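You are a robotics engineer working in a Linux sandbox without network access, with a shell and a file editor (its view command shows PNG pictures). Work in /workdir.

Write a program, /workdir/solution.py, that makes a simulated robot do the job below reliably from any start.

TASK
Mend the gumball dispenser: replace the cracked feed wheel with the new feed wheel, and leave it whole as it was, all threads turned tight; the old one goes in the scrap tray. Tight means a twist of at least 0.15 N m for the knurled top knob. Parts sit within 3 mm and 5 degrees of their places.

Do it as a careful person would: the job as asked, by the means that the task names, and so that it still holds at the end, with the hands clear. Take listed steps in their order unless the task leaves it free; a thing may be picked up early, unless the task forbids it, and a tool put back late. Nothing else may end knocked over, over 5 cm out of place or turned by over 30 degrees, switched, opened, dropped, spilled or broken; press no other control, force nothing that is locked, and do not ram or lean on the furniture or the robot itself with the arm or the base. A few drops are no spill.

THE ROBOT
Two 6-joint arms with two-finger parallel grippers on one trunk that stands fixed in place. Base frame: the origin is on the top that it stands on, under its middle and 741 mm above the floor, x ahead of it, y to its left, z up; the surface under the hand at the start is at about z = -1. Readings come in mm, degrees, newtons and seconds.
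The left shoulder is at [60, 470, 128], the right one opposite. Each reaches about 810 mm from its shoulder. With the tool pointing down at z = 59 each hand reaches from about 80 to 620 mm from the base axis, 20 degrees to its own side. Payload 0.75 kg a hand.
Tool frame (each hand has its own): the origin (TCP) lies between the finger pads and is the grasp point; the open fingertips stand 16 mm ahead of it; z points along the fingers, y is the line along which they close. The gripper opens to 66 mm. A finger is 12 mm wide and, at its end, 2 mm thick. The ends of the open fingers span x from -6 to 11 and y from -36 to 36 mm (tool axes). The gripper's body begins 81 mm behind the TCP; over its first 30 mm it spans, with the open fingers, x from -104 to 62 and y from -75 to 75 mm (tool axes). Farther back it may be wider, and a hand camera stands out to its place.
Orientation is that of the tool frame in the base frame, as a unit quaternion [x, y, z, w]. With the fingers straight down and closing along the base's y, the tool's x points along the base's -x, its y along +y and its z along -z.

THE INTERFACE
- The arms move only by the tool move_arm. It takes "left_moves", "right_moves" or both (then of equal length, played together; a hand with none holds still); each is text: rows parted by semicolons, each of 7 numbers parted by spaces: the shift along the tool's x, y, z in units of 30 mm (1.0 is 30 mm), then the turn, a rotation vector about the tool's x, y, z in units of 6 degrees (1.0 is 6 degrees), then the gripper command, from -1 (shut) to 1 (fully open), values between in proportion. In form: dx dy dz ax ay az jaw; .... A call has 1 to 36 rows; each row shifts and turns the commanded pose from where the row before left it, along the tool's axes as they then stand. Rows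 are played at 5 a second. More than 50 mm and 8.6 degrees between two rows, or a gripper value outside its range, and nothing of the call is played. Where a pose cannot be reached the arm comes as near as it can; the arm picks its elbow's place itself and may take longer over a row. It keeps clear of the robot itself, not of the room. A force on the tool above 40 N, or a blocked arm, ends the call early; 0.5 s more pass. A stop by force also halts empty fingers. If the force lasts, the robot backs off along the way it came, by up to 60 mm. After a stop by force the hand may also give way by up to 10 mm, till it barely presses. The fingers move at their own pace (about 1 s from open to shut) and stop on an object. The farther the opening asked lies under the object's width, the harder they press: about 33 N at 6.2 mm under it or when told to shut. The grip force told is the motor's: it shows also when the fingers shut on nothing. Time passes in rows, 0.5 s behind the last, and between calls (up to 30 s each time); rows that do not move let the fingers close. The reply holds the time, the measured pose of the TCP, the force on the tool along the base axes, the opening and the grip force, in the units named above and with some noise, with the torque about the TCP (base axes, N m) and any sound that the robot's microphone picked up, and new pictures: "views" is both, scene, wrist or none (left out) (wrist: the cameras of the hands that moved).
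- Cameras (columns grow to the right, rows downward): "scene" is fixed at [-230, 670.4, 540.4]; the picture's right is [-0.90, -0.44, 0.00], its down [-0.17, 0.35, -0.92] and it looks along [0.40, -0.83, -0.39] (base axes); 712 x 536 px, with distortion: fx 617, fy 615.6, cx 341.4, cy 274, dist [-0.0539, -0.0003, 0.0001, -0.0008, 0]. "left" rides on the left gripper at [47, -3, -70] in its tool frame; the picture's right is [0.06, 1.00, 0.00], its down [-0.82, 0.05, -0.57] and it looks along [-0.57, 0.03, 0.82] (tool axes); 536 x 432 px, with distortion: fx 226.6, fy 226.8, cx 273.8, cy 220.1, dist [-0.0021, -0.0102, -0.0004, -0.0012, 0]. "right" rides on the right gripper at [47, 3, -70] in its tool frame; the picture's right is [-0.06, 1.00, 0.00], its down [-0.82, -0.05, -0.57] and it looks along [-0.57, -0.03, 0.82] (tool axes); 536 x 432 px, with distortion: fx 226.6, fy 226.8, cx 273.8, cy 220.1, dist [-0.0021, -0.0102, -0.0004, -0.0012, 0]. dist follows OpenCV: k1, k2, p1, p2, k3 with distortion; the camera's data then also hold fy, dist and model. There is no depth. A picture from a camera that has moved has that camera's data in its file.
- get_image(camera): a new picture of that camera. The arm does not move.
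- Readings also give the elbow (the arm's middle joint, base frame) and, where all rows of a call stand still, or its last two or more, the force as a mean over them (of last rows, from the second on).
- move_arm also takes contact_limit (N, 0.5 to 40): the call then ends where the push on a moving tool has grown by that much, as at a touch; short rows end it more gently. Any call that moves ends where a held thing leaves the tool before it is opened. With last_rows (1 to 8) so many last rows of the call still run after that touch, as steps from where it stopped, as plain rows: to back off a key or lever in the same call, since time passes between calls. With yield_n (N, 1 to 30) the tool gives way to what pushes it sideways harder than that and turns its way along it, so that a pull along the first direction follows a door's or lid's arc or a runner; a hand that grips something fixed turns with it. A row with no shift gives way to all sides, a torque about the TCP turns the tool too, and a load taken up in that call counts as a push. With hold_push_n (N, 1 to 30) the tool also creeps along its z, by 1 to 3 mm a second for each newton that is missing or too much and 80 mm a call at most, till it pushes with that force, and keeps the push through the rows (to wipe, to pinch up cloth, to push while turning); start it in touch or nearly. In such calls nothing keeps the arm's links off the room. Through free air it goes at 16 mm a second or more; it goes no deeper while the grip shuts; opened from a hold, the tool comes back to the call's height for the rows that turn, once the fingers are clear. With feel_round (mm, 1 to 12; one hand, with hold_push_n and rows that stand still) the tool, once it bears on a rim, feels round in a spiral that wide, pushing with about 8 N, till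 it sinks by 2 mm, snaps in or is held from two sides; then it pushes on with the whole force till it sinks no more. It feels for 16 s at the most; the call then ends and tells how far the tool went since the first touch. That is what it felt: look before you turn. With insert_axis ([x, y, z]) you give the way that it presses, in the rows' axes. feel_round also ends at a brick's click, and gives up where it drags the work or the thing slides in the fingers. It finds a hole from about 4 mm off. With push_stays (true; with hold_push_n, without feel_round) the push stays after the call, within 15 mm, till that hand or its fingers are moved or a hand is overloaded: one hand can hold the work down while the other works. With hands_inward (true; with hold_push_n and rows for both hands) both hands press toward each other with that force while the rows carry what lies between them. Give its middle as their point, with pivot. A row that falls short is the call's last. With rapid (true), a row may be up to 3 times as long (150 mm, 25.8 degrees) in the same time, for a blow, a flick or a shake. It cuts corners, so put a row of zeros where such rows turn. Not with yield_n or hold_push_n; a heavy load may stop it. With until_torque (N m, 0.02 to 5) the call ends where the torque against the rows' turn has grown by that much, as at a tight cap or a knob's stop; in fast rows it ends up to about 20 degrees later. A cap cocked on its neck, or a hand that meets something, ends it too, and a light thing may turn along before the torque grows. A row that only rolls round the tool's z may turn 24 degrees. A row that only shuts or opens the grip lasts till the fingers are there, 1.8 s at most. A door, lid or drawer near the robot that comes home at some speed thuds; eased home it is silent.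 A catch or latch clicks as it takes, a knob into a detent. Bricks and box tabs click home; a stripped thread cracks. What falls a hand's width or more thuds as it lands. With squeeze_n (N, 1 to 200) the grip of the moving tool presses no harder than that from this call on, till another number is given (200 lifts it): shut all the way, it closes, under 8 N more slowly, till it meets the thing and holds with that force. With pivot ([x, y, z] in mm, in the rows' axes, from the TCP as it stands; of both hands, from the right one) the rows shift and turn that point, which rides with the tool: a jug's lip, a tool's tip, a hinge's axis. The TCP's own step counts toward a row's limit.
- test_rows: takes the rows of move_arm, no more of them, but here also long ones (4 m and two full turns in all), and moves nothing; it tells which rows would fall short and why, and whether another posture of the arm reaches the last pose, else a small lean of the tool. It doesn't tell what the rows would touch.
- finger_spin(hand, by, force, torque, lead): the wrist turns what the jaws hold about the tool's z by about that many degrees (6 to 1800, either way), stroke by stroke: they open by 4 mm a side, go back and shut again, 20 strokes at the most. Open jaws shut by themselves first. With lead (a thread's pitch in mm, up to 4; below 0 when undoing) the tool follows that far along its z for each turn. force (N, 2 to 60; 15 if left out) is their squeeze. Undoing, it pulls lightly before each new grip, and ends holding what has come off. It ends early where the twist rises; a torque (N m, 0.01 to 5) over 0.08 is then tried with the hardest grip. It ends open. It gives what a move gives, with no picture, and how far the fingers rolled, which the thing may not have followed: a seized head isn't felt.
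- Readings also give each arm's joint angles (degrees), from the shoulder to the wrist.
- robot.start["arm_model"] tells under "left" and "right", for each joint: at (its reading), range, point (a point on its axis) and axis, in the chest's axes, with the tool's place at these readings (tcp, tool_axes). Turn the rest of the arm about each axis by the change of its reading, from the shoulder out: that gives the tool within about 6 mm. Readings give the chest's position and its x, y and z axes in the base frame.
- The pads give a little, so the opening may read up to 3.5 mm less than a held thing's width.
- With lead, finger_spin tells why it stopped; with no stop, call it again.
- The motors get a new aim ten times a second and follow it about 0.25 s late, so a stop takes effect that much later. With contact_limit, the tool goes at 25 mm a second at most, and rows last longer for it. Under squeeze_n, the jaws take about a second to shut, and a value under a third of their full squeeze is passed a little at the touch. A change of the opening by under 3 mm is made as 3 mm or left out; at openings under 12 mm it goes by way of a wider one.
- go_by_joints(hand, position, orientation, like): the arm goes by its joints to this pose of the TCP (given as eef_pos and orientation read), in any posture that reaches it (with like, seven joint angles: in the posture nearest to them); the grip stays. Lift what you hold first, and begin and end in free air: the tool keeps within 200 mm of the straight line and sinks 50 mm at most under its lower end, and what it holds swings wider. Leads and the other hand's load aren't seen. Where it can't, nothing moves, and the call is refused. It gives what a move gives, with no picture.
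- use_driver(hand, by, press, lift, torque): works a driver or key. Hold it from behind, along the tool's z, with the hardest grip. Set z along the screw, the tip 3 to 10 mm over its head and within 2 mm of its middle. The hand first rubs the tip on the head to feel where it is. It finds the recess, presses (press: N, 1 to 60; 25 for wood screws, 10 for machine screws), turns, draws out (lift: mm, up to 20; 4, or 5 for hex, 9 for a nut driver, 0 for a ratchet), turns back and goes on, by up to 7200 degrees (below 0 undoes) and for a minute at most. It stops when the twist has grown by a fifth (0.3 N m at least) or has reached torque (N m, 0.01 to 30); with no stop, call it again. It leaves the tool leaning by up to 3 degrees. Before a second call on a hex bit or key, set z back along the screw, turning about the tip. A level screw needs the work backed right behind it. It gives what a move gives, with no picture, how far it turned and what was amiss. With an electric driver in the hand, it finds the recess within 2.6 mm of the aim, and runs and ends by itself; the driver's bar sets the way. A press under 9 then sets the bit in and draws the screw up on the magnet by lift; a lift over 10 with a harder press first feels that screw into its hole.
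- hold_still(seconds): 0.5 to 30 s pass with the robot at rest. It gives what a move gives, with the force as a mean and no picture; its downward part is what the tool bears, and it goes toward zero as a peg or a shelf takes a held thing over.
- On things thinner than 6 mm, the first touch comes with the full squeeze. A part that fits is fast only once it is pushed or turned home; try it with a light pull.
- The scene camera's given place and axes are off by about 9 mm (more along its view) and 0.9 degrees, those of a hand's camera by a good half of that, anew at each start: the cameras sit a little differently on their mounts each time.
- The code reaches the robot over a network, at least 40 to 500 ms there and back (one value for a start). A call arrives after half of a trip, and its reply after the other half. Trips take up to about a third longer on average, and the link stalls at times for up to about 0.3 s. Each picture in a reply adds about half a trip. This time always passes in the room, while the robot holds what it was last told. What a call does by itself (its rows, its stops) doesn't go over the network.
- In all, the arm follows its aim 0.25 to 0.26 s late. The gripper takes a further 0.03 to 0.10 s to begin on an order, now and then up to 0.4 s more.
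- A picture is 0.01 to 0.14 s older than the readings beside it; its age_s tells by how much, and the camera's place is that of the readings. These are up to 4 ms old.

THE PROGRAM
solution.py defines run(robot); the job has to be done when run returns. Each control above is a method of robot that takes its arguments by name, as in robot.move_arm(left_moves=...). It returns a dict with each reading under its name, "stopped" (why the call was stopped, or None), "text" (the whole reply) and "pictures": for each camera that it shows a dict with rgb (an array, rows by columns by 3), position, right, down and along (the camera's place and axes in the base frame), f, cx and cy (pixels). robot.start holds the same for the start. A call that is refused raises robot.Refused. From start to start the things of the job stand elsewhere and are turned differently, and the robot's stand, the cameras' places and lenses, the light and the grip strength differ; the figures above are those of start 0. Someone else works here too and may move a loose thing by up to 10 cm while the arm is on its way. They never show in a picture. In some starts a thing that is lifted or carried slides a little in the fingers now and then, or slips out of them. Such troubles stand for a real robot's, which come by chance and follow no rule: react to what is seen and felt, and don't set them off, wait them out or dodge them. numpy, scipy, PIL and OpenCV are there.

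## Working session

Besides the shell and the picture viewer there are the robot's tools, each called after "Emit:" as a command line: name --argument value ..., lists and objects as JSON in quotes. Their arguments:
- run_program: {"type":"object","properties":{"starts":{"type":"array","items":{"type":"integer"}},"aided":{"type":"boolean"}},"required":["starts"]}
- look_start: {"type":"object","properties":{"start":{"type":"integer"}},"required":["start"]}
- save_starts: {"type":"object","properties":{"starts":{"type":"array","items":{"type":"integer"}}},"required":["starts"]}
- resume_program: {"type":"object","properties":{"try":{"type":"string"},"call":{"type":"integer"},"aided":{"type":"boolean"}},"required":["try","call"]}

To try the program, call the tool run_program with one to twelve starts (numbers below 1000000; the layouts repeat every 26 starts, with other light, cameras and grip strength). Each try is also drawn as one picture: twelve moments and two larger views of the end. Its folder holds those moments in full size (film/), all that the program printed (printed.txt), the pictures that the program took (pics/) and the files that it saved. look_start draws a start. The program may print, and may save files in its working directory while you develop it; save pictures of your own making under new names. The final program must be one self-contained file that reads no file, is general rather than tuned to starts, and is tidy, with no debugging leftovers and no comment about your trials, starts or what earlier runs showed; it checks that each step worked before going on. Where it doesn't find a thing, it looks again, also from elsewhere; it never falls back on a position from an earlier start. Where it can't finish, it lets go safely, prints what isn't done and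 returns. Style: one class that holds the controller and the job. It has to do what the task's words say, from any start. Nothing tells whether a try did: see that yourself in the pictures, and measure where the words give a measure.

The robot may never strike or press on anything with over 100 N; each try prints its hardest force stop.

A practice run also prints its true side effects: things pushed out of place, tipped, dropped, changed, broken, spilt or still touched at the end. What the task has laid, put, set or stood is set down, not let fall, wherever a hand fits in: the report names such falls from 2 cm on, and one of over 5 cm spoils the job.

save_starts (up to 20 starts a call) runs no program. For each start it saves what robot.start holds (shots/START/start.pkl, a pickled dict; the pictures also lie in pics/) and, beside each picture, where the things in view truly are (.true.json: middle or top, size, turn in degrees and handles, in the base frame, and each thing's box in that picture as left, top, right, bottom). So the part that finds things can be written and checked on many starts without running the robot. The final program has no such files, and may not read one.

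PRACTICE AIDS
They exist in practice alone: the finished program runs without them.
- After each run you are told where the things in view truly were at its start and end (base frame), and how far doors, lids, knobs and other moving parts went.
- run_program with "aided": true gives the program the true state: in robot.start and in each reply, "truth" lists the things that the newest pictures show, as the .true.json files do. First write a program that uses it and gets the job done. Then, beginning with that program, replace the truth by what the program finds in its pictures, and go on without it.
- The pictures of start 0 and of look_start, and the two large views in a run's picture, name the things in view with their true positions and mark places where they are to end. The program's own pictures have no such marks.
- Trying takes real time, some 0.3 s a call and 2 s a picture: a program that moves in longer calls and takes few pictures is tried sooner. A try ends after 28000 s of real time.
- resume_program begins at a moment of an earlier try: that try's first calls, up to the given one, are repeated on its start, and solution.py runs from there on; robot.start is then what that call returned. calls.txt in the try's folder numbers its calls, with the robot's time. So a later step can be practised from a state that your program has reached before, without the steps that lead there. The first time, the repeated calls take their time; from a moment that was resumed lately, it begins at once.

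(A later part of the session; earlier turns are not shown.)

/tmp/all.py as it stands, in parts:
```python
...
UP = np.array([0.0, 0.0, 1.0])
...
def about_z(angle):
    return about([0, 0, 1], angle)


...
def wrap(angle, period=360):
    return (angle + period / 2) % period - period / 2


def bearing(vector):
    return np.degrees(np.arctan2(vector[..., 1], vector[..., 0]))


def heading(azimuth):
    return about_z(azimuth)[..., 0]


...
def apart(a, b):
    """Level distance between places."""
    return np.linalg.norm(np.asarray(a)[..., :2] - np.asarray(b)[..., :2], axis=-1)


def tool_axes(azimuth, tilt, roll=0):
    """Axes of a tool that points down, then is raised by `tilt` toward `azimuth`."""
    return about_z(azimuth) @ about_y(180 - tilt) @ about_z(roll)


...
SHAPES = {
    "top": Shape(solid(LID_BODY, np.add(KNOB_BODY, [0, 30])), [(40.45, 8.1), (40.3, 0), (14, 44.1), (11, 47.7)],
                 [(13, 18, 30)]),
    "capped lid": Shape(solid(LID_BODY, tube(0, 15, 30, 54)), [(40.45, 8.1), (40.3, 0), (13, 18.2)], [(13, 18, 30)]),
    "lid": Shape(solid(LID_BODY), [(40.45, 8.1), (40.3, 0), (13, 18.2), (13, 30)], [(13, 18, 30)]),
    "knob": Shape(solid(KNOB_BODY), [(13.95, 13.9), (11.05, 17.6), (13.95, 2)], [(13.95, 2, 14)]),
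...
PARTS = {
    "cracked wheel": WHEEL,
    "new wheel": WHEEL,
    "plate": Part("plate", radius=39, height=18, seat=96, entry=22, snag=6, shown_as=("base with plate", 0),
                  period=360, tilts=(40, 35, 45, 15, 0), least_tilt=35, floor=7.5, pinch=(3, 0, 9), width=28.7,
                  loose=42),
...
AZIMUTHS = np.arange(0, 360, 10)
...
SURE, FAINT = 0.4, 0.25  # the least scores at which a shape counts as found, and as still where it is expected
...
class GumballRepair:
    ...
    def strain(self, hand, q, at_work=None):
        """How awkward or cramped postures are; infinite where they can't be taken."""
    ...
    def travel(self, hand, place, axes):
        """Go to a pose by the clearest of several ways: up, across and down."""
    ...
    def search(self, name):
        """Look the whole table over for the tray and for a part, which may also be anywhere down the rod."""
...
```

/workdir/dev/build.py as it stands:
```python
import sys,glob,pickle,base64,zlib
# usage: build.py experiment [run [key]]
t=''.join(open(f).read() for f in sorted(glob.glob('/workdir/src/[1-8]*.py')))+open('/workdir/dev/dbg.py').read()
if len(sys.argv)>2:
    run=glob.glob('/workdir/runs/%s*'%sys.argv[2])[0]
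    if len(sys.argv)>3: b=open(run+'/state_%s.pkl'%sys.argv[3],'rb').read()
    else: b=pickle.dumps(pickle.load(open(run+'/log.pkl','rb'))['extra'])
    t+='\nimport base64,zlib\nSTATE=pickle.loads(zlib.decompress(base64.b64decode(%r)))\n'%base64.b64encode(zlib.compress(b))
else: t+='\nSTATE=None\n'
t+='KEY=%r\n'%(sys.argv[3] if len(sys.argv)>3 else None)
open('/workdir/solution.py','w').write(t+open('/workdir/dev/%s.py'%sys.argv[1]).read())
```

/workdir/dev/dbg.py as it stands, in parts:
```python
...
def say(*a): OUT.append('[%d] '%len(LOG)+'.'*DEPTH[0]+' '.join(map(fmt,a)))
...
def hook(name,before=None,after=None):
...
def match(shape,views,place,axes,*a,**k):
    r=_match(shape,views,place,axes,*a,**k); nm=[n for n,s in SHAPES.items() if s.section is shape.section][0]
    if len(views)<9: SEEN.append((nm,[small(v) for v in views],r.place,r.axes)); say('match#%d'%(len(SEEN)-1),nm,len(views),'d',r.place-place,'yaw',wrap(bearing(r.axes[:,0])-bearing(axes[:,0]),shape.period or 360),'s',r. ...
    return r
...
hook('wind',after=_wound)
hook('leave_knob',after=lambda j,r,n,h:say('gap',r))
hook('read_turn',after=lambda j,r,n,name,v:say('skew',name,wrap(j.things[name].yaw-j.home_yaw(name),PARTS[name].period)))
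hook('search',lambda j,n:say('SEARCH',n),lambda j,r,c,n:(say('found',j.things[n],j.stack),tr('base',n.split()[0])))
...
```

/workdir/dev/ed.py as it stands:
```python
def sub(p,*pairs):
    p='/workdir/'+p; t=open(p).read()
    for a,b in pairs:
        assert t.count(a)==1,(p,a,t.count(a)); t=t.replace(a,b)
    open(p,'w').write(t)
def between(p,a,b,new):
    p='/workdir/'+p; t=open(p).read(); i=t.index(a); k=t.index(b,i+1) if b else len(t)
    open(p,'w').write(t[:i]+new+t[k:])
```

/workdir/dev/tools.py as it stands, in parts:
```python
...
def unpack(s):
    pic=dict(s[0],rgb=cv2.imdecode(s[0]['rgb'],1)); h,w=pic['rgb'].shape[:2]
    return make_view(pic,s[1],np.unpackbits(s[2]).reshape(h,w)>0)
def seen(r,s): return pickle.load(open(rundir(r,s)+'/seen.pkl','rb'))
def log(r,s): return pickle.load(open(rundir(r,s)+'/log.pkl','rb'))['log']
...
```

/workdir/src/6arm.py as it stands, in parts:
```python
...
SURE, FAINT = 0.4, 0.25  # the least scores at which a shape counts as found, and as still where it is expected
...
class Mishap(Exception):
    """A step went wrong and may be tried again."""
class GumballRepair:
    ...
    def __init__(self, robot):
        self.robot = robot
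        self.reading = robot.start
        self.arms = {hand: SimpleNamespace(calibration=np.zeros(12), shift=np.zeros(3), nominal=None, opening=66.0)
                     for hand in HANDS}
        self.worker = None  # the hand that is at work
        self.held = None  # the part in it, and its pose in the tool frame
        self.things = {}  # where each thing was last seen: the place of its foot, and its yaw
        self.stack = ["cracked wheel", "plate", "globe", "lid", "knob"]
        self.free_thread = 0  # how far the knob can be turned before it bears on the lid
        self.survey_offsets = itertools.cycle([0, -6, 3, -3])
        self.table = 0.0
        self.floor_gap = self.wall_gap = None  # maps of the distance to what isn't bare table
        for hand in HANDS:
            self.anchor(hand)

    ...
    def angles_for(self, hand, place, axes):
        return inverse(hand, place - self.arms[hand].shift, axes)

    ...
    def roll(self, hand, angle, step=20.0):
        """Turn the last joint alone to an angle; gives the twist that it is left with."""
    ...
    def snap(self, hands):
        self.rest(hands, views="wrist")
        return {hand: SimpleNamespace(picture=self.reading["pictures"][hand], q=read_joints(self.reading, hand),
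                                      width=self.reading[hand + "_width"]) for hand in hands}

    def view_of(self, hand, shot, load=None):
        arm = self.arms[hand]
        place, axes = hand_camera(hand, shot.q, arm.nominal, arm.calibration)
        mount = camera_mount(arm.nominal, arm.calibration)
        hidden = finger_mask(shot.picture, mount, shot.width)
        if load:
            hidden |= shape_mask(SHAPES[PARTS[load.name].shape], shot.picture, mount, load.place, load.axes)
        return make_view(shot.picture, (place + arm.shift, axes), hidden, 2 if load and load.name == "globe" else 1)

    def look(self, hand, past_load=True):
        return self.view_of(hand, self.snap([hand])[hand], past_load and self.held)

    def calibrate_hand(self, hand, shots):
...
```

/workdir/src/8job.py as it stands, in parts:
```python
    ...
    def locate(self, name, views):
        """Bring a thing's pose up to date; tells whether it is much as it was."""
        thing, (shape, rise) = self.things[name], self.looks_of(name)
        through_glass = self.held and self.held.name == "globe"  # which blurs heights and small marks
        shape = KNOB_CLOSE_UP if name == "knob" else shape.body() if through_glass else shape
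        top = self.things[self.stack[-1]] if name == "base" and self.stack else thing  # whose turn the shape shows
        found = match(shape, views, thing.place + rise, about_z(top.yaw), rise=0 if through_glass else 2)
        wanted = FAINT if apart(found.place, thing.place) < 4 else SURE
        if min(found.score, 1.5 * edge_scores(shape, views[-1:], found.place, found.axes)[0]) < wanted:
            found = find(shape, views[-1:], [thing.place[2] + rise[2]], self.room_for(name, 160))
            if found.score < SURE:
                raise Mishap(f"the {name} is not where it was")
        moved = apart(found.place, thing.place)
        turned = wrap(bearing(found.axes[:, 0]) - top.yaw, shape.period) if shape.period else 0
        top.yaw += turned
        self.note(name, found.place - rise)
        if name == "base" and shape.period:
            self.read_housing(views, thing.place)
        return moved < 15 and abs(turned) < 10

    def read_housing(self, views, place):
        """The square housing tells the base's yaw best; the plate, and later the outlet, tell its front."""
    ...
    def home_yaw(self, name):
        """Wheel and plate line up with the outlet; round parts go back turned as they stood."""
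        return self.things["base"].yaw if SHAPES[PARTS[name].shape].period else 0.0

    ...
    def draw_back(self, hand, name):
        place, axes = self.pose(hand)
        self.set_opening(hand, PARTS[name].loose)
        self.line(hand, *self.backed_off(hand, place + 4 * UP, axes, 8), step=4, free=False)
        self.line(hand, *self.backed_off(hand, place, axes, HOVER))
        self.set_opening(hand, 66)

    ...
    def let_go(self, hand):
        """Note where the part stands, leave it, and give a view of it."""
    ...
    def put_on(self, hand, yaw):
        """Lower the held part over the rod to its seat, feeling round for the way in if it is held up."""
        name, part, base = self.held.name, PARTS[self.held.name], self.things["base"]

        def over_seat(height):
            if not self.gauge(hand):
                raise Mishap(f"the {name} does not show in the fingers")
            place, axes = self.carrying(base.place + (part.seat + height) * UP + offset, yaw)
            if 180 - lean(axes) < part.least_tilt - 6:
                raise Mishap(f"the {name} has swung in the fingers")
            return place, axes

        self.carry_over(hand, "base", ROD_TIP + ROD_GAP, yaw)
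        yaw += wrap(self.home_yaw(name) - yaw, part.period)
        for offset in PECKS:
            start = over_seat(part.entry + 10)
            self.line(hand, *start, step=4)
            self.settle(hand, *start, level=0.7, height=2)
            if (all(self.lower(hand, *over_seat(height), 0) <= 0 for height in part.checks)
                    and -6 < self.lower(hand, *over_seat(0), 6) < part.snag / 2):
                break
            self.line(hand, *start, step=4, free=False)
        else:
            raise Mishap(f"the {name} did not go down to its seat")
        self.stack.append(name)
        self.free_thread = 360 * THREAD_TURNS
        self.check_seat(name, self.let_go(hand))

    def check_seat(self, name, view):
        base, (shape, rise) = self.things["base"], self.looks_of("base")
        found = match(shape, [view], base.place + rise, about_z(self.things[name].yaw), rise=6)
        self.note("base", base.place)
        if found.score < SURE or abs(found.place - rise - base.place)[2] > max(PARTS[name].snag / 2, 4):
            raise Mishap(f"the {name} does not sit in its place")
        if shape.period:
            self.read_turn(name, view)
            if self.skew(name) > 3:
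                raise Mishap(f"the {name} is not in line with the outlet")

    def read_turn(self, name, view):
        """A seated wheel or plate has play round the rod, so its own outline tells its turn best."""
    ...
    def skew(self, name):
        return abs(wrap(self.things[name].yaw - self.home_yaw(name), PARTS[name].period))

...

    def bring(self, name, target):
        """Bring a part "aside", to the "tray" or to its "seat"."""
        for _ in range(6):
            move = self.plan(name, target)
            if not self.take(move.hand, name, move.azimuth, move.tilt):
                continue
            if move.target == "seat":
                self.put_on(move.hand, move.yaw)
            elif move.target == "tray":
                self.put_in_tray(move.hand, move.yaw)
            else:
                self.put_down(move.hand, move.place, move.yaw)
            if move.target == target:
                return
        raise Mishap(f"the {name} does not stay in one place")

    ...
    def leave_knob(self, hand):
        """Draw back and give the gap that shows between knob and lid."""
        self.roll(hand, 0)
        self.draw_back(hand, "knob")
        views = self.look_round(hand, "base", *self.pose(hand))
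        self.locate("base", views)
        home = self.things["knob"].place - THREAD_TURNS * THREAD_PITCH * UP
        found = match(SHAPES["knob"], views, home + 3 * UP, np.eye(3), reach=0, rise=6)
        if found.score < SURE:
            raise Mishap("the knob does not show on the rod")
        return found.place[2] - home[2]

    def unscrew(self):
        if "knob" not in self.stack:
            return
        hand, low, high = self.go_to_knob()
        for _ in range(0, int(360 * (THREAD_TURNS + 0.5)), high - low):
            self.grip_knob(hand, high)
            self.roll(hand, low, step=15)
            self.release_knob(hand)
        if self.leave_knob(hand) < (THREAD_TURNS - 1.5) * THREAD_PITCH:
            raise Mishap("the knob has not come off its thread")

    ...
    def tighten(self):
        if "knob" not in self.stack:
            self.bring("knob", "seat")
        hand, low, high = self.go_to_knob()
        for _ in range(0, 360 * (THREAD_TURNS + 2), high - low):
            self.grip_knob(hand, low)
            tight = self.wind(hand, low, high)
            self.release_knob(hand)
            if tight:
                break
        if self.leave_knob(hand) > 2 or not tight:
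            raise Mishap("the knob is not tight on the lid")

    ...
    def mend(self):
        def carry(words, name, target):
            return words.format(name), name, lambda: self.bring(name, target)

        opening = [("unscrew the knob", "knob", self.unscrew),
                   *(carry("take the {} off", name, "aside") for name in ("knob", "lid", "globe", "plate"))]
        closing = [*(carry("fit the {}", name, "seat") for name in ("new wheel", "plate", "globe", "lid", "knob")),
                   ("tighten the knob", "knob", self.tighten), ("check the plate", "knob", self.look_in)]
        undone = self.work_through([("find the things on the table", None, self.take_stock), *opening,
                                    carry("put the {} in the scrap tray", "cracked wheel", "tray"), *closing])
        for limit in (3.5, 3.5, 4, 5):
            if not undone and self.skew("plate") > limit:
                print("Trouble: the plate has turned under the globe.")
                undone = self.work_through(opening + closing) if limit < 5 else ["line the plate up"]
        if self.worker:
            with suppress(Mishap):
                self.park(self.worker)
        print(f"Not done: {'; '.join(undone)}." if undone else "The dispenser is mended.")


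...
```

```bash
cd /workdir && cat > /tmp/e.py <<'EOF'
exec(open('/workdir/dev/ed.py').read())
t=open('src/8job.py').read()
a=t.index("        if shape.period:\n            self.read_turn(name, view)"); b=t.index("    def bring(self")
t=t[:a]+'''        if shape.period and abs(self.read_skew(name, view)) > 3:
            raise Mishap(f"the {name} is not in line with the outlet")

    def read_skew(self, name, view):
        """How far a seated wheel or plate is turned. It has play round the rod, so its own outline tells best."""
        thing, part = self.things[name], PARTS[name]
        found = match(SHAPES[part.shape], [view], thing.place, about_z(thing.yaw))
        if found.score < FAINT:
            raise Mishap(f"the {name} does not show in its seat")
        self.read_housing([view], found.place - part.seat * UP)
        return wrap(bearing(found.axes[:, 0]) - self.home_yaw(name), part.period)

    def look_in(self):
        """See the plate through the glass, from three sides where the collar doesn't hide its window."""
        hand, plate, skews = self.worker, self.things["plate"], []
        places, axes = plate.place + 80 * UP - 100 * heading(AZIMUTHS), tool_axes(AZIMUTHS, 0)
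        costs = self.strain(hand, self.angles_for(hand, places, axes)) + 6 * (abs(wrap(AZIMUTHS - plate.yaw)) > 130)
        for _ in range(3):
            side = costs.argmin()
            self.travel(hand, places[side], axes[side])
            skews.append(self.read_skew("plate", self.look(hand)))
            costs += 20 * np.exp(-(wrap(AZIMUTHS - AZIMUTHS[side]) / 20) ** 2)
        self.plate_skew = abs(np.median(skews))

'''+t[b:]
t=t.replace('self.skew("plate") > limit','self.plate_skew > limit')
open('src/8job.py','w').write(t)
sub('src/6arm.py',('''        self.survey_offsets =''','''        self.plate_skew = 0  # how far the plate was last seen turned under the globe
        self.survey_offsets ='''))
sub('dev/dbg.py',("hook('read_turn',after=lambda j,r,n,name,v:say('skew',name,wrap(j.things[name].yaw-j.home_yaw(name),PARTS[name].period)))","hook('read_skew',after=lambda j,r,n,name,v:say('skew',name,r,'true',TRUTH and wrap(TRUTH['brush plate' if name=='plate' else 'new feed wheel']['yaw']-TRUTH['red machine base']['yaw'],PARTS[name].period)))"))
EOF
python3 /tmp/e.py; grep -n "skew" src/*.py; awk 'length>120' src/*.py
```

```text
src/6arm.py:52:        self.plate_skew = 0  # how far the plate was last seen turned under the globe
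src/8job.py:254:        if shape.period and abs(self.read_skew(name, view)) > 3:
src/8job.py:257:    def read_skew(self, name, view):
src/8job.py:268:        hand, plate, skews = self.worker, self.things["plate"], []
src/8job.py:274:            skews.append(self.read_skew("plate", self.look(hand)))
src/8job.py:276:        self.plate_skew = abs(np.median(skews))
src/8job.py:427:            if not undone and self.plate_skew > limit:
```

```bash
cd /workdir && cat > dev/t36.py <<'EOF'
exec(open('/workdir/dev/tools.py').read())
import re,os
out=[]
for d in sorted(glob.glob('/workdir/runs/0[2-9]*')):
    if not os.path.exists(d+'/seen.pkl'): continue
    r,s=d.split('/')[-1].split('_start'); L=log(r,s); o=open(d+'/out.txt').read(); S=None
    for i,(n,k,e) in enumerate(L):
        if 'let_go' in e.get('stack',()) and 'snap' in e['stack']:
            m=re.search(r'\[%d\] \.*match#(\d+) capped lid'%(i+1),o)
            if m:
                S=S or seen(r,s); nm,V,p,R=S[int(m[1])]
                f=match(SHAPES['knob'],[unpack(V[0])],p+35.5*UP,np.eye(3))
                out.append('%s/%s %.2f(%.1f,%.1f)'%(r,s,f.score,apart(f.place,p),f.place[2]-p[2]-35.5))
print(*out,sep='; ')
EOF
python3 dev/t36.py
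```

```text
020/0 0.47(0.6,0.1); 020/27 0.49(0.7,-0.2); 020/28 0.67(0.4,0.7); 022/1 0.56(1.2,0.3); 022/5 0.51(0.9,0.5); 022/6 0.54(0.4,0.4); 022/8 0.65(0.8,0.6); 023/10 0.62(1.1,-0.6); 023/11 0.50(0.5,-0.6); 023/12 0.66(1.4,0.9); 023/13 0.53(1.3,2.0); 023/14 0.62(0.2,0.0); 023/2 0.65(0.5,0.0); 023/3 0.65(0.4,0.8); 023/4 0.69(0.8,0.1); 023/7 0.47(1.3,0.3); 023/9 0.59(0.3,-0.3); 026/15 0.51(0.2,0.3); 026/16 0.74(1.0,0.6); 026/17 0.60(1.6,0.7); 026/18 0.50(1.0,0.1); 026/19 0.46(0.9,0.7); 026/19 0.55(0.4,0.8); 026/20 0.55(0.7,-0.0); 026/21 0.39(1.2,1.7); 026/22 0.52(0.2,1.2); 026/22 0.55(1.3,-0.3); 026/23 0.49(1.7,-0.5); 026/24 0.57(0.8,0.2); 026/25 0.58(0.6,0.2); 028/104 0.49(7.7,-3.2); 028/104 0.56(0.4,-0.9); 028/321 0.59(0.4,0.1); 028/321 0.59(0.2,-0.5); 028/393 0.55(1.3,0.8); 028/433 0.60(0.7,-0.3); 030/104 0.62(0.6,-1.8); 030/161 0.51(0.4,-0.1); 030/216 0.71(0.9,0.3); 030/216 0.69(0.7,0.3); 030/300 0.64(1.1,0.8); 030/433 0.63(1.1,-0.6); 031/245 0.60(1.7,-0.4); 031/245 0.62(1.8,0.1); 031/517 0.34(9.9,-1.0); 032/517 0.53(1.6,0.0); 032/517 0.61(0.6,1.3)
```

```bash
cd /workdir && sed -i 's/p+35.5\*UP,np.eye(3))/p+32.5*UP,np.eye(3),reach=0,rise=6)/' dev/t36.py && python3 dev/t36.py
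```

```text
020/0 0.46(1.1,-0.8); 020/27 0.47(0.9,-1.4); 020/28 0.67(0.4,0.4); 022/1 0.56(1.1,0.4); 022/5 0.51(0.9,0.6); 022/6 0.54(0.4,0.6); 022/8 0.65(0.9,0.3); 023/10 0.62(1.3,-1.0); 023/11 0.49(0.4,-1.0); 023/12 0.66(1.3,1.4); 023/13 0.53(0.8,0.8); 023/14 0.62(0.1,0.1); 023/2 0.65(0.5,0.0); 023/3 0.65(0.2,1.6); 023/4 0.69(0.8,0.1); 023/7 0.47(2.0,-1.0); 023/9 0.59(0.3,-0.4); 026/15 0.51(0.2,-0.1); 026/16 0.74(1.0,0.8); 026/17 0.60(1.4,-0.3); 026/18 0.50(1.2,-0.9); 026/19 0.46(1.3,0.2); 026/19 0.55(0.4,0.2); 026/20 0.54(0.6,-0.8); 026/21 0.39(0.8,-7.9); 026/22 0.51(0.1,0.9); 026/22 0.55(1.4,-0.5); 026/23 0.49(1.7,-0.6); 026/24 0.58(0.9,0.0); 026/25 0.58(0.6,0.1); 028/104 0.31(1.8,-10.9); 028/104 0.56(0.6,-0.5); 028/321 0.59(0.3,0.4); 028/321 0.59(0.2,-0.7); 028/393 0.55(1.3,1.1); 028/433 0.61(0.8,-0.4); 030/104 0.62(0.6,-1.8); 030/161 0.51(0.4,-0.1); 030/216 0.70(0.9,-0.2); 030/216 0.69(0.7,0.4); 030/300 0.64(1.4,1.6); 030/433 0.63(1.1,-0.8); 031/245 0.60(1.6,-0.7); 031/245 0.62(1.6,-0.8); 031/517 0.19(5.7,-15.2); 032/517 0.53(1.6,0.1); 032/517 0.61(0.7,1.1)
```

```bash
cd /workdir && cat runs/02[2-9]*/out.txt runs/03*/out.txt | grep -B1 "gap " | grep "knob 2" | awk '{print $NF}' | sort | head -8 | xargs; cat runs/02[2-9]*/out.txt runs/03*/out.txt | grep "\.gap " | awk '{print $NF}' | sort -n | xargs
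cat > /tmp/e.py <<'EOF'
exec(open('/workdir/dev/ed.py').read())
sub('src/8job.py',
('''        """Draw back and give the gap that shows between knob and lid."""
        self.roll(hand, 0)
        self.draw_back(hand, "knob")
        views''','''        self.roll(hand, 0)
        self.draw_back(hand, "knob")

    def check_knob(self, hand):
        """See that the knob is on the rod; gives the gap between it and the lid."""
        views'''),
('''        if self.leave_knob(hand) < (''','''        self.leave_knob(hand)
        if self.check_knob(hand) < ('''),
('''        if self.leave_knob(hand) > 2''','''        self.leave_knob(hand)
        if self.check_knob(hand) > 2'''),
('''        self.check_seat(name, self.let_go(hand))
''','''        self.check_seat(name, self.let_go(hand))
        if name == "knob":
            self.check_knob(hand)
'''),
('self.read_skew("plate", self.look(hand))','self.read_skew("plate", self.look(hand, through_glass=True))'))
sub('src/6arm.py',
('def view_of(self, hand, shot, load=None):','def view_of(self, hand, shot, load=None, contrast=1):'),
('hidden, 2 if load and load.name == "globe" else 1)','hidden, contrast)'),
('''    def look(self, hand, past_load=True):
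        return self.view_of(hand, self.snap([hand])[hand], past_load and self.held)
''','''    def look(self, hand, past_load=True, through_glass=False):
        load = past_load and self.held
        contrast = 2 if through_glass or load and load.name == "globe" else 1
        return self.view_of(hand, self.snap([hand])[hand], load, contrast)
'''))
sub('dev/dbg.py',("hook('leave_knob'","hook('check_knob'"))
EOF
python3 /tmp/e.py; awk 'length>120' src/*.py; python3 dev/build.py e12; python3 -c "import ast;ast.parse(open('solution.py').read())"
```

```text
0.42 0.43 0.44 0.45 0.46 0.47 0.47 0.48
-1.06 -0.49 -0.25 -0.19 -0.15 0.06 0.08 0.16 0.16 0.21 0.23 0.24 0.29 0.31 0.37 0.40 0.42 0.45 0.46 0.51 0.52 0.52 0.52 0.54 0.56 0.57 0.59 0.59 0.66 0.66 0.70 0.73 0.75 0.83 0.90 0.93 0.98 1.06 1.06 1.20 1.22 1.43 5.06 5.11 5.44 5.50 5.57 5.60 5.69 5.81 5.82 5.91 5.93 5.94 5.98 5.98 5.99 6.03 6.03 6.08 6.14 6.19 6.24 6.26 6.26 6.27 6.27 6.34 6.39 6.40 6.41 6.43 6.50 6.52 6.59 6.60 6.63 6.64 6.69 6.71 6.75 6.81 6.86 6.92 7.05 7.16 7.20 7.25
```

```bash
cd /workdir && cat > /tmp/e.py <<'EOF'
exec(open('/workdir/dev/ed.py').read())
sub('src/8job.py',
('''        if found.score < SURE:
            raise Mishap("the knob does not show on the rod")''','''        if found.score < FAINT or found.place[2] < home[2] - 3:
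            raise Mishap("the knob does not show on the rod")'''))
EOF
python3 /tmp/e.py; python3 dev/build.py e12; for k in "lid 1" "lid 2" "seated globe" " globe" "base with" "match#[0-9]* plate" "match#[0-9]* wheel" "tray" "match#[0-9]* knob" "match#[0-9]* base [12]"; do echo "$k: $(cat runs/02[2-9]*/out.txt runs/03*/out.txt | grep "match#" | grep "$k" | awk '{print $NF}' | sort | head -12 | xargs)"; done; echo gauge $(cat runs/02[2-9]*/out.txt runs/03*/out.txt | grep "gauge#" | awk '{print $(NF-2)}' | sort | head -12 | xargs)
```

```text
lid 1: 0.14 0.15 0.64 0.64 0.66 0.68 0.69 0.69 0.69 0.70 0.70 0.70
lid 2: 0.37 0.40 0.66 0.69 0.69 0.71 0.71 0.71 0.71 0.72 0.72 0.72
seated globe: 0.44 0.51 0.51 0.52 0.53 0.54 0.55 0.56 0.56 0.57 0.57 0.57
 globe: 0.44 0.44 0.47 0.48 0.49 0.50 0.51 0.51 0.51 0.52 0.52 0.52
base with: 0.12 0.14 0.14 0.16 0.17 0.17 0.18 0.18 0.18 0.19 0.20 0.20
match#[0-9]* plate: 0.33 0.34 0.34 0.39 0.41 0.44 0.44 0.44 0.46 0.46 0.46 0.47
match#[0-9]* wheel: 0.12 0.65 0.65 0.68 0.69 0.70 0.70 0.70 0.70 0.71 0.71 0.71
tray: 0.78 0.82 0.83 0.85 0.86 0.87 0.87 0.87 0.88 0.88 0.88 0.88
match#[0-9]* knob: 0.04 0.29 0.37 0.40 0.40 0.41 0.41 0.42 0.42 0.43 0.44 0.44
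match#[0-9]* base [12]: 0.63 0.72 0.74 0.74 0.76 0.76 0.76 0.76 0.77 0.77 0.77 0.77
gauge 0.36 0.39 0.40 0.40 0.40 0.41 0.41 0.42 0.42 0.42 0.43 0.43
```

```bash
cd /workdir && grep "match#[0-9]* base with" runs/02[6-9]*/out.txt runs/03*/out.txt | awk '$NF<0.45' | cut -c1-140 | head -20;  grep "match#[0-9]* knob" runs/02[6-9]*/out.txt runs/03*/out.txt | awk '$NF<0.45' | cut -c1-140 | head
```

```text
runs/031_start245/out.txt:[428] ...match#54 base with plate 2 d [1.1 1.1 0.1] yaw -0.00 s 0.36
runs/031_start245/out.txt:[1096] ...match#133 base with plate 2 d [0.8 1.3 0.1] yaw -0.00 s 0.37
runs/026_start22/out.txt:[500] ....match#65 knob 1 d [ 0.7  1.8 -2.6] yaw 0.00 s 0.44
runs/026_start22/out.txt:[554] ....match#68 knob 2 d [-0.   0.2 -0.6] yaw -0.00 s 0.41
runs/026_start22/out.txt:[742] ..match#84 knob 2 d [ 0.6 -0.9 -2.7] yaw -0.00 s 0.42
```

Emit:
run_program --starts '[520,547,574,601,628,655,682,709,736,763,790,817]' --aided true

```text
start 520: the program ran to its end; ended at 1221 s after 674 calls; force stops 0; side effects: none; picture: runs/033_start520/film.png
truly, at the start (base frame, mm): red machine base middle [160.0, -12.0, 113.0], turned -114.0 degrees; new feed wheel middle [148.0, -211.0, 14.0], turned 23.0 degrees; brush plate middle [162.0, -13.0, 104.0], turned -114.0 degrees; gumball globe middle [162.0, -13.0, 141.0], turned -114.0 degrees; globe lid middle [162.0, -13.0, 204.0], turned -114.0 degrees; knurled top knob middle [162.0, -13.0, 228.0], turned -114.0 degrees; cracked feed wheel middle [162.0, -13.0, 102.0], turned -114.0 degrees; scrap tray top [202.0, 183.0, 3.0], turned -27.0 degrees; leaflet middle [464.0, -333.0, 131.0], turned -85.0 degrees; scrap tray middle [202.0, 183.0, 13.0], turned -117.0 degrees; gumball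 refill jar middle [481.0, 355.0, 64.0], turned -85.0 degrees
truly, at the end (base frame, mm): red machine base middle [161.0, -12.0, 113.0], turned -114.0 degrees; new feed wheel middle [163.0, -12.0, 102.0], turned 7.0 degrees; brush plate middle [163.0, -13.0, 104.0], turned -112.0 degrees; gumball globe middle [163.0, -11.0, 141.0], turned -113.0 degrees; globe lid middle [163.0, -13.0, 204.0], turned -114.0 degrees; knurled top knob middle [163.0, -13.0, 228.0], turned 31.0 degrees; cracked feed wheel middle [200.0, 183.0, 18.0], turned -144.0 degrees; scrap tray top [202.0, 183.0, 3.0], turned -27.0 degrees; leaflet middle [464.0, -333.0, 131.0], turned -85.0 degrees; gumball refill jar middle [481.0, 355.0, 64.0], turned -85.0 degrees; scrap tray middle [202.0, 183.0, 13.0], turned -117.0 degrees
The dispenser is mended.

start 547: the program ran to its end; ended at 3229 s after 1794 calls; force stops 0; side effects: none; picture: runs/033_start547/film.png
truly, at the start (base frame, mm): red machine base middle [77.0, -125.0, 114.0], turned -79.0 degrees; new feed wheel middle [147.0, -326.0, 15.0], turned 142.0 degrees; brush plate middle [79.0, -125.0, 105.0], turned -79.0 degrees; gumball globe middle [79.0, -125.0, 142.0], turned -79.0 degrees; globe lid middle [79.0, -125.0, 205.0], turned -79.0 degrees; knurled top knob middle [79.0, -125.0, 229.0], turned -79.0 degrees; cracked feed wheel middle [79.0, -125.0, 103.0], turned -79.0 degrees; scrap tray top [20.0, 149.0, 4.0], turned 8.0 degrees; leaflet middle [491.0, -390.0, 132.0], turned -90.0 degrees; gumball refill jar middle [460.0, 361.0, 65.0], turned -86.0 degrees
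truly, at the end (base frame, mm): red machine base middle [82.0, -118.0, 114.0], turned -79.0 degrees; new feed wheel middle [86.0, -118.0, 103.0], turned 161.0 degrees; brush plate middle [86.0, -118.0, 105.0], turned -77.0 degrees; gumball globe middle [84.0, -117.0, 142.0], turned -79.0 degrees; globe lid middle [85.0, -117.0, 205.0], turned -90.0 degrees; knurled top knob middle [85.0, -117.0, 229.0], turned 138.0 degrees; cracked feed wheel middle [22.0, 147.0, 19.0], turned 11.0 degrees; scrap tray top [20.0, 149.0, 4.0], turned 8.0 degrees; leaflet middle [491.0, -390.0, 132.0], turned -90.0 degrees; gumball refill jar middle [460.0, 361.0, 65.0], turned -86.0 degrees
Trouble: the plate has turned under the globe.
Trouble: the plate has turned under the globe.
The dispenser is mended.

start 574: the program ran to its end; ended at 3639 s after 2342 calls; force stops 0; side effects: none; picture: runs/033_start574/film.png
truly, at the start (base frame, mm): red machine base middle [283.0, -81.0, 107.0], turned -120.0 degrees; new feed wheel middle [127.0, -103.0, 8.0], turned -23.0 degrees; brush plate middle [285.0, -82.0, 98.0], turned -120.0 degrees; gumball globe middle [285.0, -82.0, 135.0], turned -120.0 degrees; globe lid middle [285.0, -82.0, 198.0], turned -120.0 degrees; knurled top knob middle [285.0, -82.0, 222.0], turned -120.0 degrees; scrap tray top [160.0, 164.0, -3.0], turned 24.0 degrees; gumball refill jar middle [492.0, 310.0, 58.0], turned -91.0 degrees; leaflet middle [369.0, -481.0, 126.0], turned -90.0 degrees
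truly, at the end (base frame, mm): red machine base middle [283.0, -80.0, 107.0], turned -120.0 degrees; new feed wheel middle [286.0, -81.0, 96.0], turned -9.0 degrees; brush plate middle [285.0, -80.0, 98.0], turned -10.0 degrees; gumball globe middle [286.0, -79.0, 135.0], turned -121.0 degrees; globe lid middle [286.0, -80.0, 198.0], turned -115.0 degrees; knurled top knob middle [38.0, -240.0, 2.0], turned -81.0 degrees; cracked feed wheel middle [160.0, 164.0, 12.0], turned 130.0 degrees; scrap tray top [160.0, 164.0, -3.0], turned 24.0 degrees; leaflet middle [369.0, -481.0, 126.0], turned -90.0 degrees; gumball refill jar middle [492.0, 310.0, 58.0], turned -91.0 degrees
Trouble: the arm stopped short: stopped in row 8 (right hand): the held thing left the tool; the commanded pose is now the measured one.
Trouble: the plate has turned under the globe.
Trouble: the arm stopped short: stopped in row 12 (right hand): the held thing left the tool; the commanded pose is now the measured one.
Trouble: the knob did not go down to its seat.
Trouble: the knob did not go down to its seat.
Trouble: the knob did not go down to its seat.
Trouble: the knob did not go down to its seat.
Trouble: the knob did not go down to its seat.
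Trouble: the knob did not go down to its seat.
Not done: fit the knob; tighten the knob; check the plate.

start 601: the program ran to its end; ended at 2267 s after 1210 calls; force stops 0; side effects: none; picture: runs/033_start601/film.png
truly, at the start (base frame, mm): red machine base middle [173.0, -200.0, 108.0], turned -83.0 degrees; new feed wheel middle [-22.0, -304.0, 9.0], turned 164.0 degrees; brush plate middle [176.0, -199.0, 99.0], turned -83.0 degrees; gumball globe middle [176.0, -199.0, 136.0], turned -83.0 degrees; globe lid middle [176.0, -199.0, 199.0], turned -83.0 degrees; knurled top knob middle [176.0, -199.0, 223.0], turned -83.0 degrees; cracked feed wheel middle [176.0, -199.0, 97.0], turned -83.0 degrees; scrap tray top [97.0, 219.0, -2.0], turned -15.0 degrees; leaflet middle [409.0, -454.0, 127.0], turned -90.0 degrees; gumball refill jar middle [462.0, 260.0, 59.0], turned -94.0 degrees
truly, at the end (base frame, mm): red machine base middle [173.0, -199.0, 108.0], turned -83.0 degrees; new feed wheel middle [176.0, -198.0, 97.0], turned -82.0 degrees; brush plate middle [176.0, -197.0, 99.0], turned -80.0 degrees; gumball globe middle [175.0, -198.0, 136.0], turned -84.0 degrees; globe lid middle [176.0, -199.0, 199.0], turned -76.0 degrees; knurled top knob middle [176.0, -199.0, 223.0], turned -52.0 degrees; cracked feed wheel middle [98.0, 225.0, 13.0], turned 18.0 degrees; scrap tray top [97.0, 219.0, -2.0], turned -15.0 degrees; leaflet middle [409.0, -454.0, 127.0], turned -90.0 degrees; gumball refill jar middle [462.0, 260.0, 59.0], turned -94.0 degrees; scrap tray middle [97.0, 219.0, 8.0], turned -105.0 degrees
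Trouble: the plate has turned under the globe.
The dispenser is mended.

start 628: the program ran to its end; ended at 1535 s after 738 calls; force stops 0; side effects: none; picture: runs/033_start628/film.png
truly, at the start (base frame, mm): red machine base middle [214.0, -30.0, 108.0], turned -42.0 degrees; new feed wheel middle [66.0, -308.0, 9.0], turned 103.0 degrees; brush plate middle [216.0, -28.0, 99.0], turned -42.0 degrees; gumball globe middle [216.0, -28.0, 136.0], turned -42.0 degrees; globe lid middle [216.0, -28.0, 199.0], turned -42.0 degrees; knurled top knob middle [216.0, -28.0, 223.0], turned -42.0 degrees; cracked feed wheel middle [216.0, -28.0, 97.0], turned -42.0 degrees; scrap tray top [171.0, 157.0, -2.0], turned 9.0 degrees; scrap tray middle [171.0, 157.0, 8.0], turned -81.0 degrees; gumball refill jar middle [433.0, 356.0, 59.0], turned -84.0 degrees; leaflet middle [465.0, -380.0, 126.0], turned -91.0 degrees
truly, at the end (base frame, mm): red machine base middle [214.0, -30.0, 108.0], turned -42.0 degrees; new feed wheel middle [216.0, -29.0, 97.0], turned -42.0 degrees; brush plate middle [216.0, -30.0, 99.0], turned -43.0 degrees; gumball globe middle [215.0, -29.0, 136.0], turned -42.0 degrees; globe lid middle [215.0, -28.0, 199.0], turned -49.0 degrees; knurled top knob middle [216.0, -29.0, 223.0], turned 174.0 degrees; cracked feed wheel middle [170.0, 156.0, 13.0], turned -72.0 degrees; scrap tray top [171.0, 157.0, -2.0], turned 9.0 degrees; leaflet middle [465.0, -380.0, 126.0], turned -91.0 degrees; gumball refill jar middle [433.0, 356.0, 59.0], turned -84.0 degrees
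Trouble: the new wheel is not in line with the outlet.
The dispenser is mended.

start 655: the program ran to its end; ended at 1233 s after 660 calls; force stops 0; side effects: none; picture: runs/033_start655/film.png
truly, at the start (base frame, mm): red machine base middle [306.0, -23.0, 109.0], turned -24.0 degrees; new feed wheel middle [90.0, -284.0, 9.0], turned -130.0 degrees; brush plate middle [307.0, -21.0, 99.0], turned -24.0 degrees; gumball globe middle [307.0, -21.0, 136.0], turned -24.0 degrees; globe lid middle [307.0, -21.0, 199.0], turned -24.0 degrees; knurled top knob middle [307.0, -21.0, 223.0], turned -24.0 degrees; cracked feed wheel middle [307.0, -21.0, 97.0], turned -24.0 degrees; leaflet middle [494.0, -444.0, 127.0], turned -99.0 degrees; scrap tray middle [61.0, 179.0, 8.0], turned -110.0 degrees; gumball refill jar middle [481.0, 346.0, 59.0], turned -86.0 degrees
truly, at the end (base frame, mm): red machine base middle [305.0, -23.0, 109.0], turned -24.0 degrees; new feed wheel middle [307.0, -21.0, 97.0], turned -18.0 degrees; brush plate middle [308.0, -21.0, 99.0], turned -26.0 degrees; gumball globe middle [306.0, -22.0, 136.0], turned -24.0 degrees; globe lid middle [306.0, -21.0, 199.0], turned -27.0 degrees; knurled top knob middle [306.0, -21.0, 223.0], turned -16.0 degrees; cracked feed wheel middle [62.0, 180.0, 13.0], turned 150.0 degrees; leaflet middle [494.0, -444.0, 127.0], turned -99.0 degrees; gumball refill jar middle [481.0, 346.0, 59.0], turned -86.0 degrees
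The dispenser is mended.

start 682: the program ran to its end; ended at 1480 s after 754 calls; force stops 0; side effects: none; picture: runs/033_start682/film.png
truly, at the start (base frame, mm): red machine base middle [246.0, -17.0, 113.0], turned -97.0 degrees; new feed wheel middle [177.0, -231.0, 14.0], turned -24.0 degrees; brush plate middle [249.0, -18.0, 104.0], turned -97.0 degrees; gumball globe middle [249.0, -18.0, 141.0], turned -97.0 degrees; globe lid middle [249.0, -18.0, 204.0], turned -97.0 degrees; knurled top knob middle [249.0, -18.0, 227.0], turned -97.0 degrees; cracked feed wheel middle [249.0, -18.0, 102.0], turned -97.0 degrees; scrap tray top [196.0, 234.0, 3.0], turned 28.0 degrees; leaflet middle [417.0, -330.0, 131.0], turned -72.0 degrees; scrap tray middle [196.0, 234.0, 13.0], turned -62.0 degrees; gumball refill jar middle [481.0, 413.0, 64.0], turned -86.0 degrees
truly, at the end (base frame, mm): red machine base middle [247.0, -18.0, 113.0], turned -96.0 degrees; new feed wheel middle [249.0, -18.0, 102.0], turned 23.0 degrees; brush plate middle [249.0, -18.0, 104.0], turned -99.0 degrees; gumball globe middle [249.0, -19.0, 141.0], turned -96.0 degrees; globe lid middle [249.0, -18.0, 203.0], turned -80.0 degrees; knurled top knob middle [249.0, -18.0, 227.0], turned 9.0 degrees; cracked feed wheel middle [196.0, 233.0, 18.0], turned -146.0 degrees; scrap tray top [196.0, 234.0, 3.0], turned 28.0 degrees; leaflet middle [417.0, -330.0, 131.0], turned -72.0 degrees; gumball refill jar middle [481.0, 413.0, 64.0], turned -86.0 degrees; scrap tray middle [196.0, 234.0, 13.0], turned -62.0 degrees
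Trouble: the plate is not in line with the outlet.
Trouble: the arm stopped short: stopped in row 12 (left hand): the held thing left the tool; the commanded pose is now the measured one.
The dispenser is mended.

start 709: the program ran to its end; ended at 1321 s after 697 calls; force stops 0; side effects: none; picture: runs/033_start709/film.png
truly, at the start (base frame, mm): red machine base middle [206.0, 12.0, 104.0], turned -98.0 degrees; new feed wheel middle [18.0, -196.0, 5.0], turned -18.0 degrees; brush plate middle [209.0, 12.0, 95.0], turned -98.0 degrees; gumball globe middle [209.0, 12.0, 132.0], turned -98.0 degrees; globe lid middle [209.0, 12.0, 195.0], turned -98.0 degrees; knurled top knob middle [209.0, 12.0, 219.0], turned -98.0 degrees; cracked feed wheel middle [209.0, 12.0, 93.0], turned -98.0 degrees; scrap tray top [217.0, 298.0, -6.0], turned 34.0 degrees; leaflet middle [395.0, -405.0, 123.0], turned -79.0 degrees; scrap tray middle [217.0, 298.0, 4.0], turned -56.0 degrees; gumball refill jar middle [525.0, 340.0, 55.0], turned -94.0 degrees
truly, at the end (base frame, mm): red machine base middle [206.0, 13.0, 104.0], turned -98.0 degrees; new feed wheel middle [209.0, 12.0, 93.0], turned -97.0 degrees; brush plate middle [209.0, 11.0, 95.0], turned -97.0 degrees; gumball globe middle [208.0, 12.0, 132.0], turned -98.0 degrees; globe lid middle [209.0, 13.0, 195.0], turned -97.0 degrees; knurled top knob middle [209.0, 12.0, 219.0], turned 14.0 degrees; cracked feed wheel middle [216.0, 299.0, 9.0], turned 102.0 degrees; scrap tray top [217.0, 298.0, -6.0], turned 34.0 degrees; leaflet middle [395.0, -405.0, 123.0], turned -79.0 degrees; gumball refill jar middle [525.0, 340.0, 55.0], turned -94.0 degrees; scrap tray middle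 [217.0, 298.0, 4.0], turned -56.0 degrees
Trouble: the plate is not in line with the outlet.
The dispenser is mended.

start 736: the program ran to its end; ended at 1292 s after 707 calls; force stops 0; side effects: none; picture: runs/033_start736/film.png
truly, at the start (base frame, mm): red machine base middle [159.0, -49.0, 109.0], turned -76.0 degrees; new feed wheel middle [8.0, -195.0, 10.0], turned -47.0 degrees; brush plate middle [161.0, -49.0, 100.0], turned -76.0 degrees; gumball globe middle [161.0, -49.0, 137.0], turned -76.0 degrees; globe lid middle [161.0, -49.0, 200.0], turned -76.0 degrees; knurled top knob middle [161.0, -49.0, 224.0], turned -76.0 degrees; cracked feed wheel middle [161.0, -49.0, 98.0], turned -76.0 degrees; scrap tray top [55.0, 176.0, -1.0], turned 1.0 degrees; leaflet middle [355.0, -444.0, 128.0], turned -101.0 degrees; scrap tray middle [55.0, 176.0, 9.0], turned -89.0 degrees; gumball refill jar middle [444.0, 346.0, 60.0], turned -91.0 degrees
truly, at the end (base frame, mm): red machine base middle [158.0, -50.0, 109.0], turned -80.0 degrees; new feed wheel middle [161.0, -50.0, 98.0], turned 36.0 degrees; brush plate middle [161.0, -49.0, 100.0], turned -80.0 degrees; gumball globe middle [160.0, -49.0, 137.0], turned -78.0 degrees; globe lid middle [161.0, -49.0, 200.0], turned -73.0 degrees; knurled top knob middle [161.0, -49.0, 224.0], turned -143.0 degrees; cracked feed wheel middle [54.0, 176.0, 14.0], turned -143.0 degrees; scrap tray top [55.0, 176.0, -1.0], turned 1.0 degrees; leaflet middle [355.0, -444.0, 128.0], turned -101.0 degrees; gumball refill jar middle [444.0, 346.0, 60.0], turned -91.0 degrees
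The dispenser is mended.

start 763: the program ran to its end; ended at 2902 s after 1519 calls; force stops 0; side effects: none; picture: runs/033_start763/film.png
truly, at the start (base frame, mm): red machine base middle [179.0, -71.0, 106.0], turned -115.0 degrees; new feed wheel middle [121.0, -207.0, 7.0], turned -2.0 degrees; brush plate middle [182.0, -72.0, 97.0], turned -115.0 degrees; gumball globe middle [182.0, -72.0, 134.0], turned -115.0 degrees; globe lid middle [182.0, -72.0, 197.0], turned -115.0 degrees; knurled top knob middle [182.0, -72.0, 221.0], turned -115.0 degrees; cracked feed wheel middle [182.0, -72.0, 95.0], turned -115.0 degrees; scrap tray top [183.0, 204.0, -4.0], turned -15.0 degrees; gumball refill jar middle [507.0, 254.0, 57.0], turned -96.0 degrees; scrap tray middle [183.0, 204.0, 6.0], turned -105.0 degrees; leaflet middle [383.0, -546.0, 124.0], turned -85.0 degrees
truly, at the end (base frame, mm): red machine base middle [182.0, -74.0, 106.0], turned -114.0 degrees; new feed wheel middle [184.0, -75.0, 95.0], turned 7.0 degrees; brush plate middle [185.0, -75.0, 97.0], turned -110.0 degrees; gumball globe middle [183.0, -74.0, 134.0], turned -111.0 degrees; globe lid middle [184.0, -75.0, 197.0], turned 74.0 degrees; knurled top knob middle [-67.0, -342.0, 1.0], turned 133.0 degrees; cracked feed wheel middle [182.0, 204.0, 11.0], turned -165.0 degrees; scrap tray top [183.0, 204.0, -4.0], turned -15.0 degrees; leaflet middle [383.0, -546.0, 124.0], turned -85.0 degrees; gumball refill jar middle [507.0, 254.0, 57.0], turned -96.0 degrees; scrap tray middle [183.0, 204.0, 6.0], turned -105.0 degrees
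Trouble: the arm stopped short: stopped in row 6 (right hand): the held thing left the tool; the commanded pose is now the measured one.
Trouble: the plate has turned under the globe.
Trouble: the plate has turned under the globe.
Trouble: the arm stopped short: stopped in row 6 (right hand): the held thing left the tool; the commanded pose is now the measured one.
Trouble: the knob is nowhere to be seen.
Trouble: the knob is nowhere to be seen.
Trouble: the knob is nowhere to be seen.
Trouble: the knob is nowhere to be seen.
Trouble: the knob is nowhere to be seen.
Not done: take the knob off; take the lid off; take the globe off; take the plate off; fit the new wheel; fit the plate; fit the globe; fit the lid; fit the knob; tighten the knob; check the plate.

start 790: the program ran to its end; ended at 2942 s after 1491 calls; force stops 0; side effects: none; picture: runs/033_start790/film.png
truly, at the start (base frame, mm): red machine base middle [240.0, -18.0, 109.0], turned -87.0 degrees; new feed wheel middle [196.0, -300.0, 10.0], turned -145.0 degrees; brush plate middle [243.0, -17.0, 100.0], turned -87.0 degrees; gumball globe middle [243.0, -17.0, 137.0], turned -87.0 degrees; globe lid middle [243.0, -17.0, 200.0], turned -87.0 degrees; knurled top knob middle [243.0, -17.0, 224.0], turned -87.0 degrees; cracked feed wheel middle [243.0, -17.0, 98.0], turned -87.0 degrees; scrap tray top [51.0, 177.0, -1.0], turned 6.0 degrees; gumball refill jar middle [466.0, 333.0, 60.0], turned -84.0 degrees; scrap tray middle [51.0, 177.0, 9.0], turned -84.0 degrees
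truly, at the end (base frame, mm): red machine base middle [240.0, -18.0, 109.0], turned -87.0 degrees; new feed wheel middle [243.0, -17.0, 98.0], turned 152.0 degrees; brush plate middle [243.0, -16.0, 100.0], turned -85.0 degrees; gumball globe middle [243.0, -17.0, 137.0], turned -87.0 degrees; globe lid middle [244.0, -18.0, 200.0], turned -103.0 degrees; knurled top knob middle [317.0, -416.0, 9.0], turned -130.0 degrees; cracked feed wheel middle [50.0, 178.0, 14.0], turned -157.0 degrees; scrap tray top [51.0, 177.0, -1.0], turned 6.0 degrees; gumball refill jar middle [466.0, 333.0, 60.0], turned -84.0 degrees; leaflet middle [539.0, -450.0, 127.0], turned -76.0 degrees
Trouble: the arm stopped short: stopped in row 5 (left hand): the held thing left the tool; the commanded pose is now the measured one.
Trouble: the knob does not show on the rod.
Trouble: the plate has turned under the globe.
Trouble: the arm stopped short: stopped in row 5 (left hand): the held thing left the tool; the commanded pose is now the measured one.
Trouble: the arm stopped short: stopped in row 9 (left hand): the held thing left the tool; the commanded pose is now the measured one.
Trouble: the knob does not show on the rod.
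Trouble: the knob is nowhere to be seen.
Trouble: the knob is nowhere to be seen.
Trouble: the knob is nowhere to be seen.
Trouble: the knob is nowhere to be seen.
Trouble: the knob does not show in the fingers.
Not done: fit the knob; tighten the knob; check the plate.

start 817: the program ran to its end; ended at 1378 s after 666 calls; force stops 0; side effects: none; picture: runs/033_start817/film.png
truly, at the start (base frame, mm): red machine base middle [5.0, 134.0, 105.0], turned -98.0 degrees; new feed wheel middle [114.0, -179.0, 5.0], turned -12.0 degrees; brush plate middle [8.0, 134.0, 95.0], turned -98.0 degrees; gumball globe middle [8.0, 134.0, 132.0], turned -98.0 degrees; globe lid middle [8.0, 134.0, 195.0], turned -98.0 degrees; knurled top knob middle [8.0, 134.0, 219.0], turned -98.0 degrees; cracked feed wheel middle [8.0, 134.0, 93.0], turned -98.0 degrees; scrap tray top [52.0, 287.0, -6.0], turned -8.0 degrees; gumball refill jar middle [421.0, 487.0, 55.0], turned -94.0 degrees; leaflet middle [310.0, -267.0, 123.0], turned -84.0 degrees
truly, at the end (base frame, mm): red machine base middle [9.0, 131.0, 105.0], turned -98.0 degrees; new feed wheel middle [11.0, 131.0, 93.0], turned -100.0 degrees; brush plate middle [10.0, 131.0, 95.0], turned -98.0 degrees; gumball globe middle [11.0, 131.0, 132.0], turned -99.0 degrees; globe lid middle [11.0, 131.0, 195.0], turned -106.0 degrees; knurled top knob middle [11.0, 131.0, 219.0], turned -42.0 degrees; cracked feed wheel middle [51.0, 286.0, 9.0], turned -109.0 degrees; scrap tray top [52.0, 287.0, -6.0], turned -8.0 degrees; gumball refill jar middle [421.0, 487.0, 55.0], turned -94.0 degrees; leaflet middle [310.0, -267.0, 123.0], turned -84.0 degrees; scrap tray middle [52.0,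 287.0, 4.0], turned -98.0 degrees
The dispenser is mended.
```

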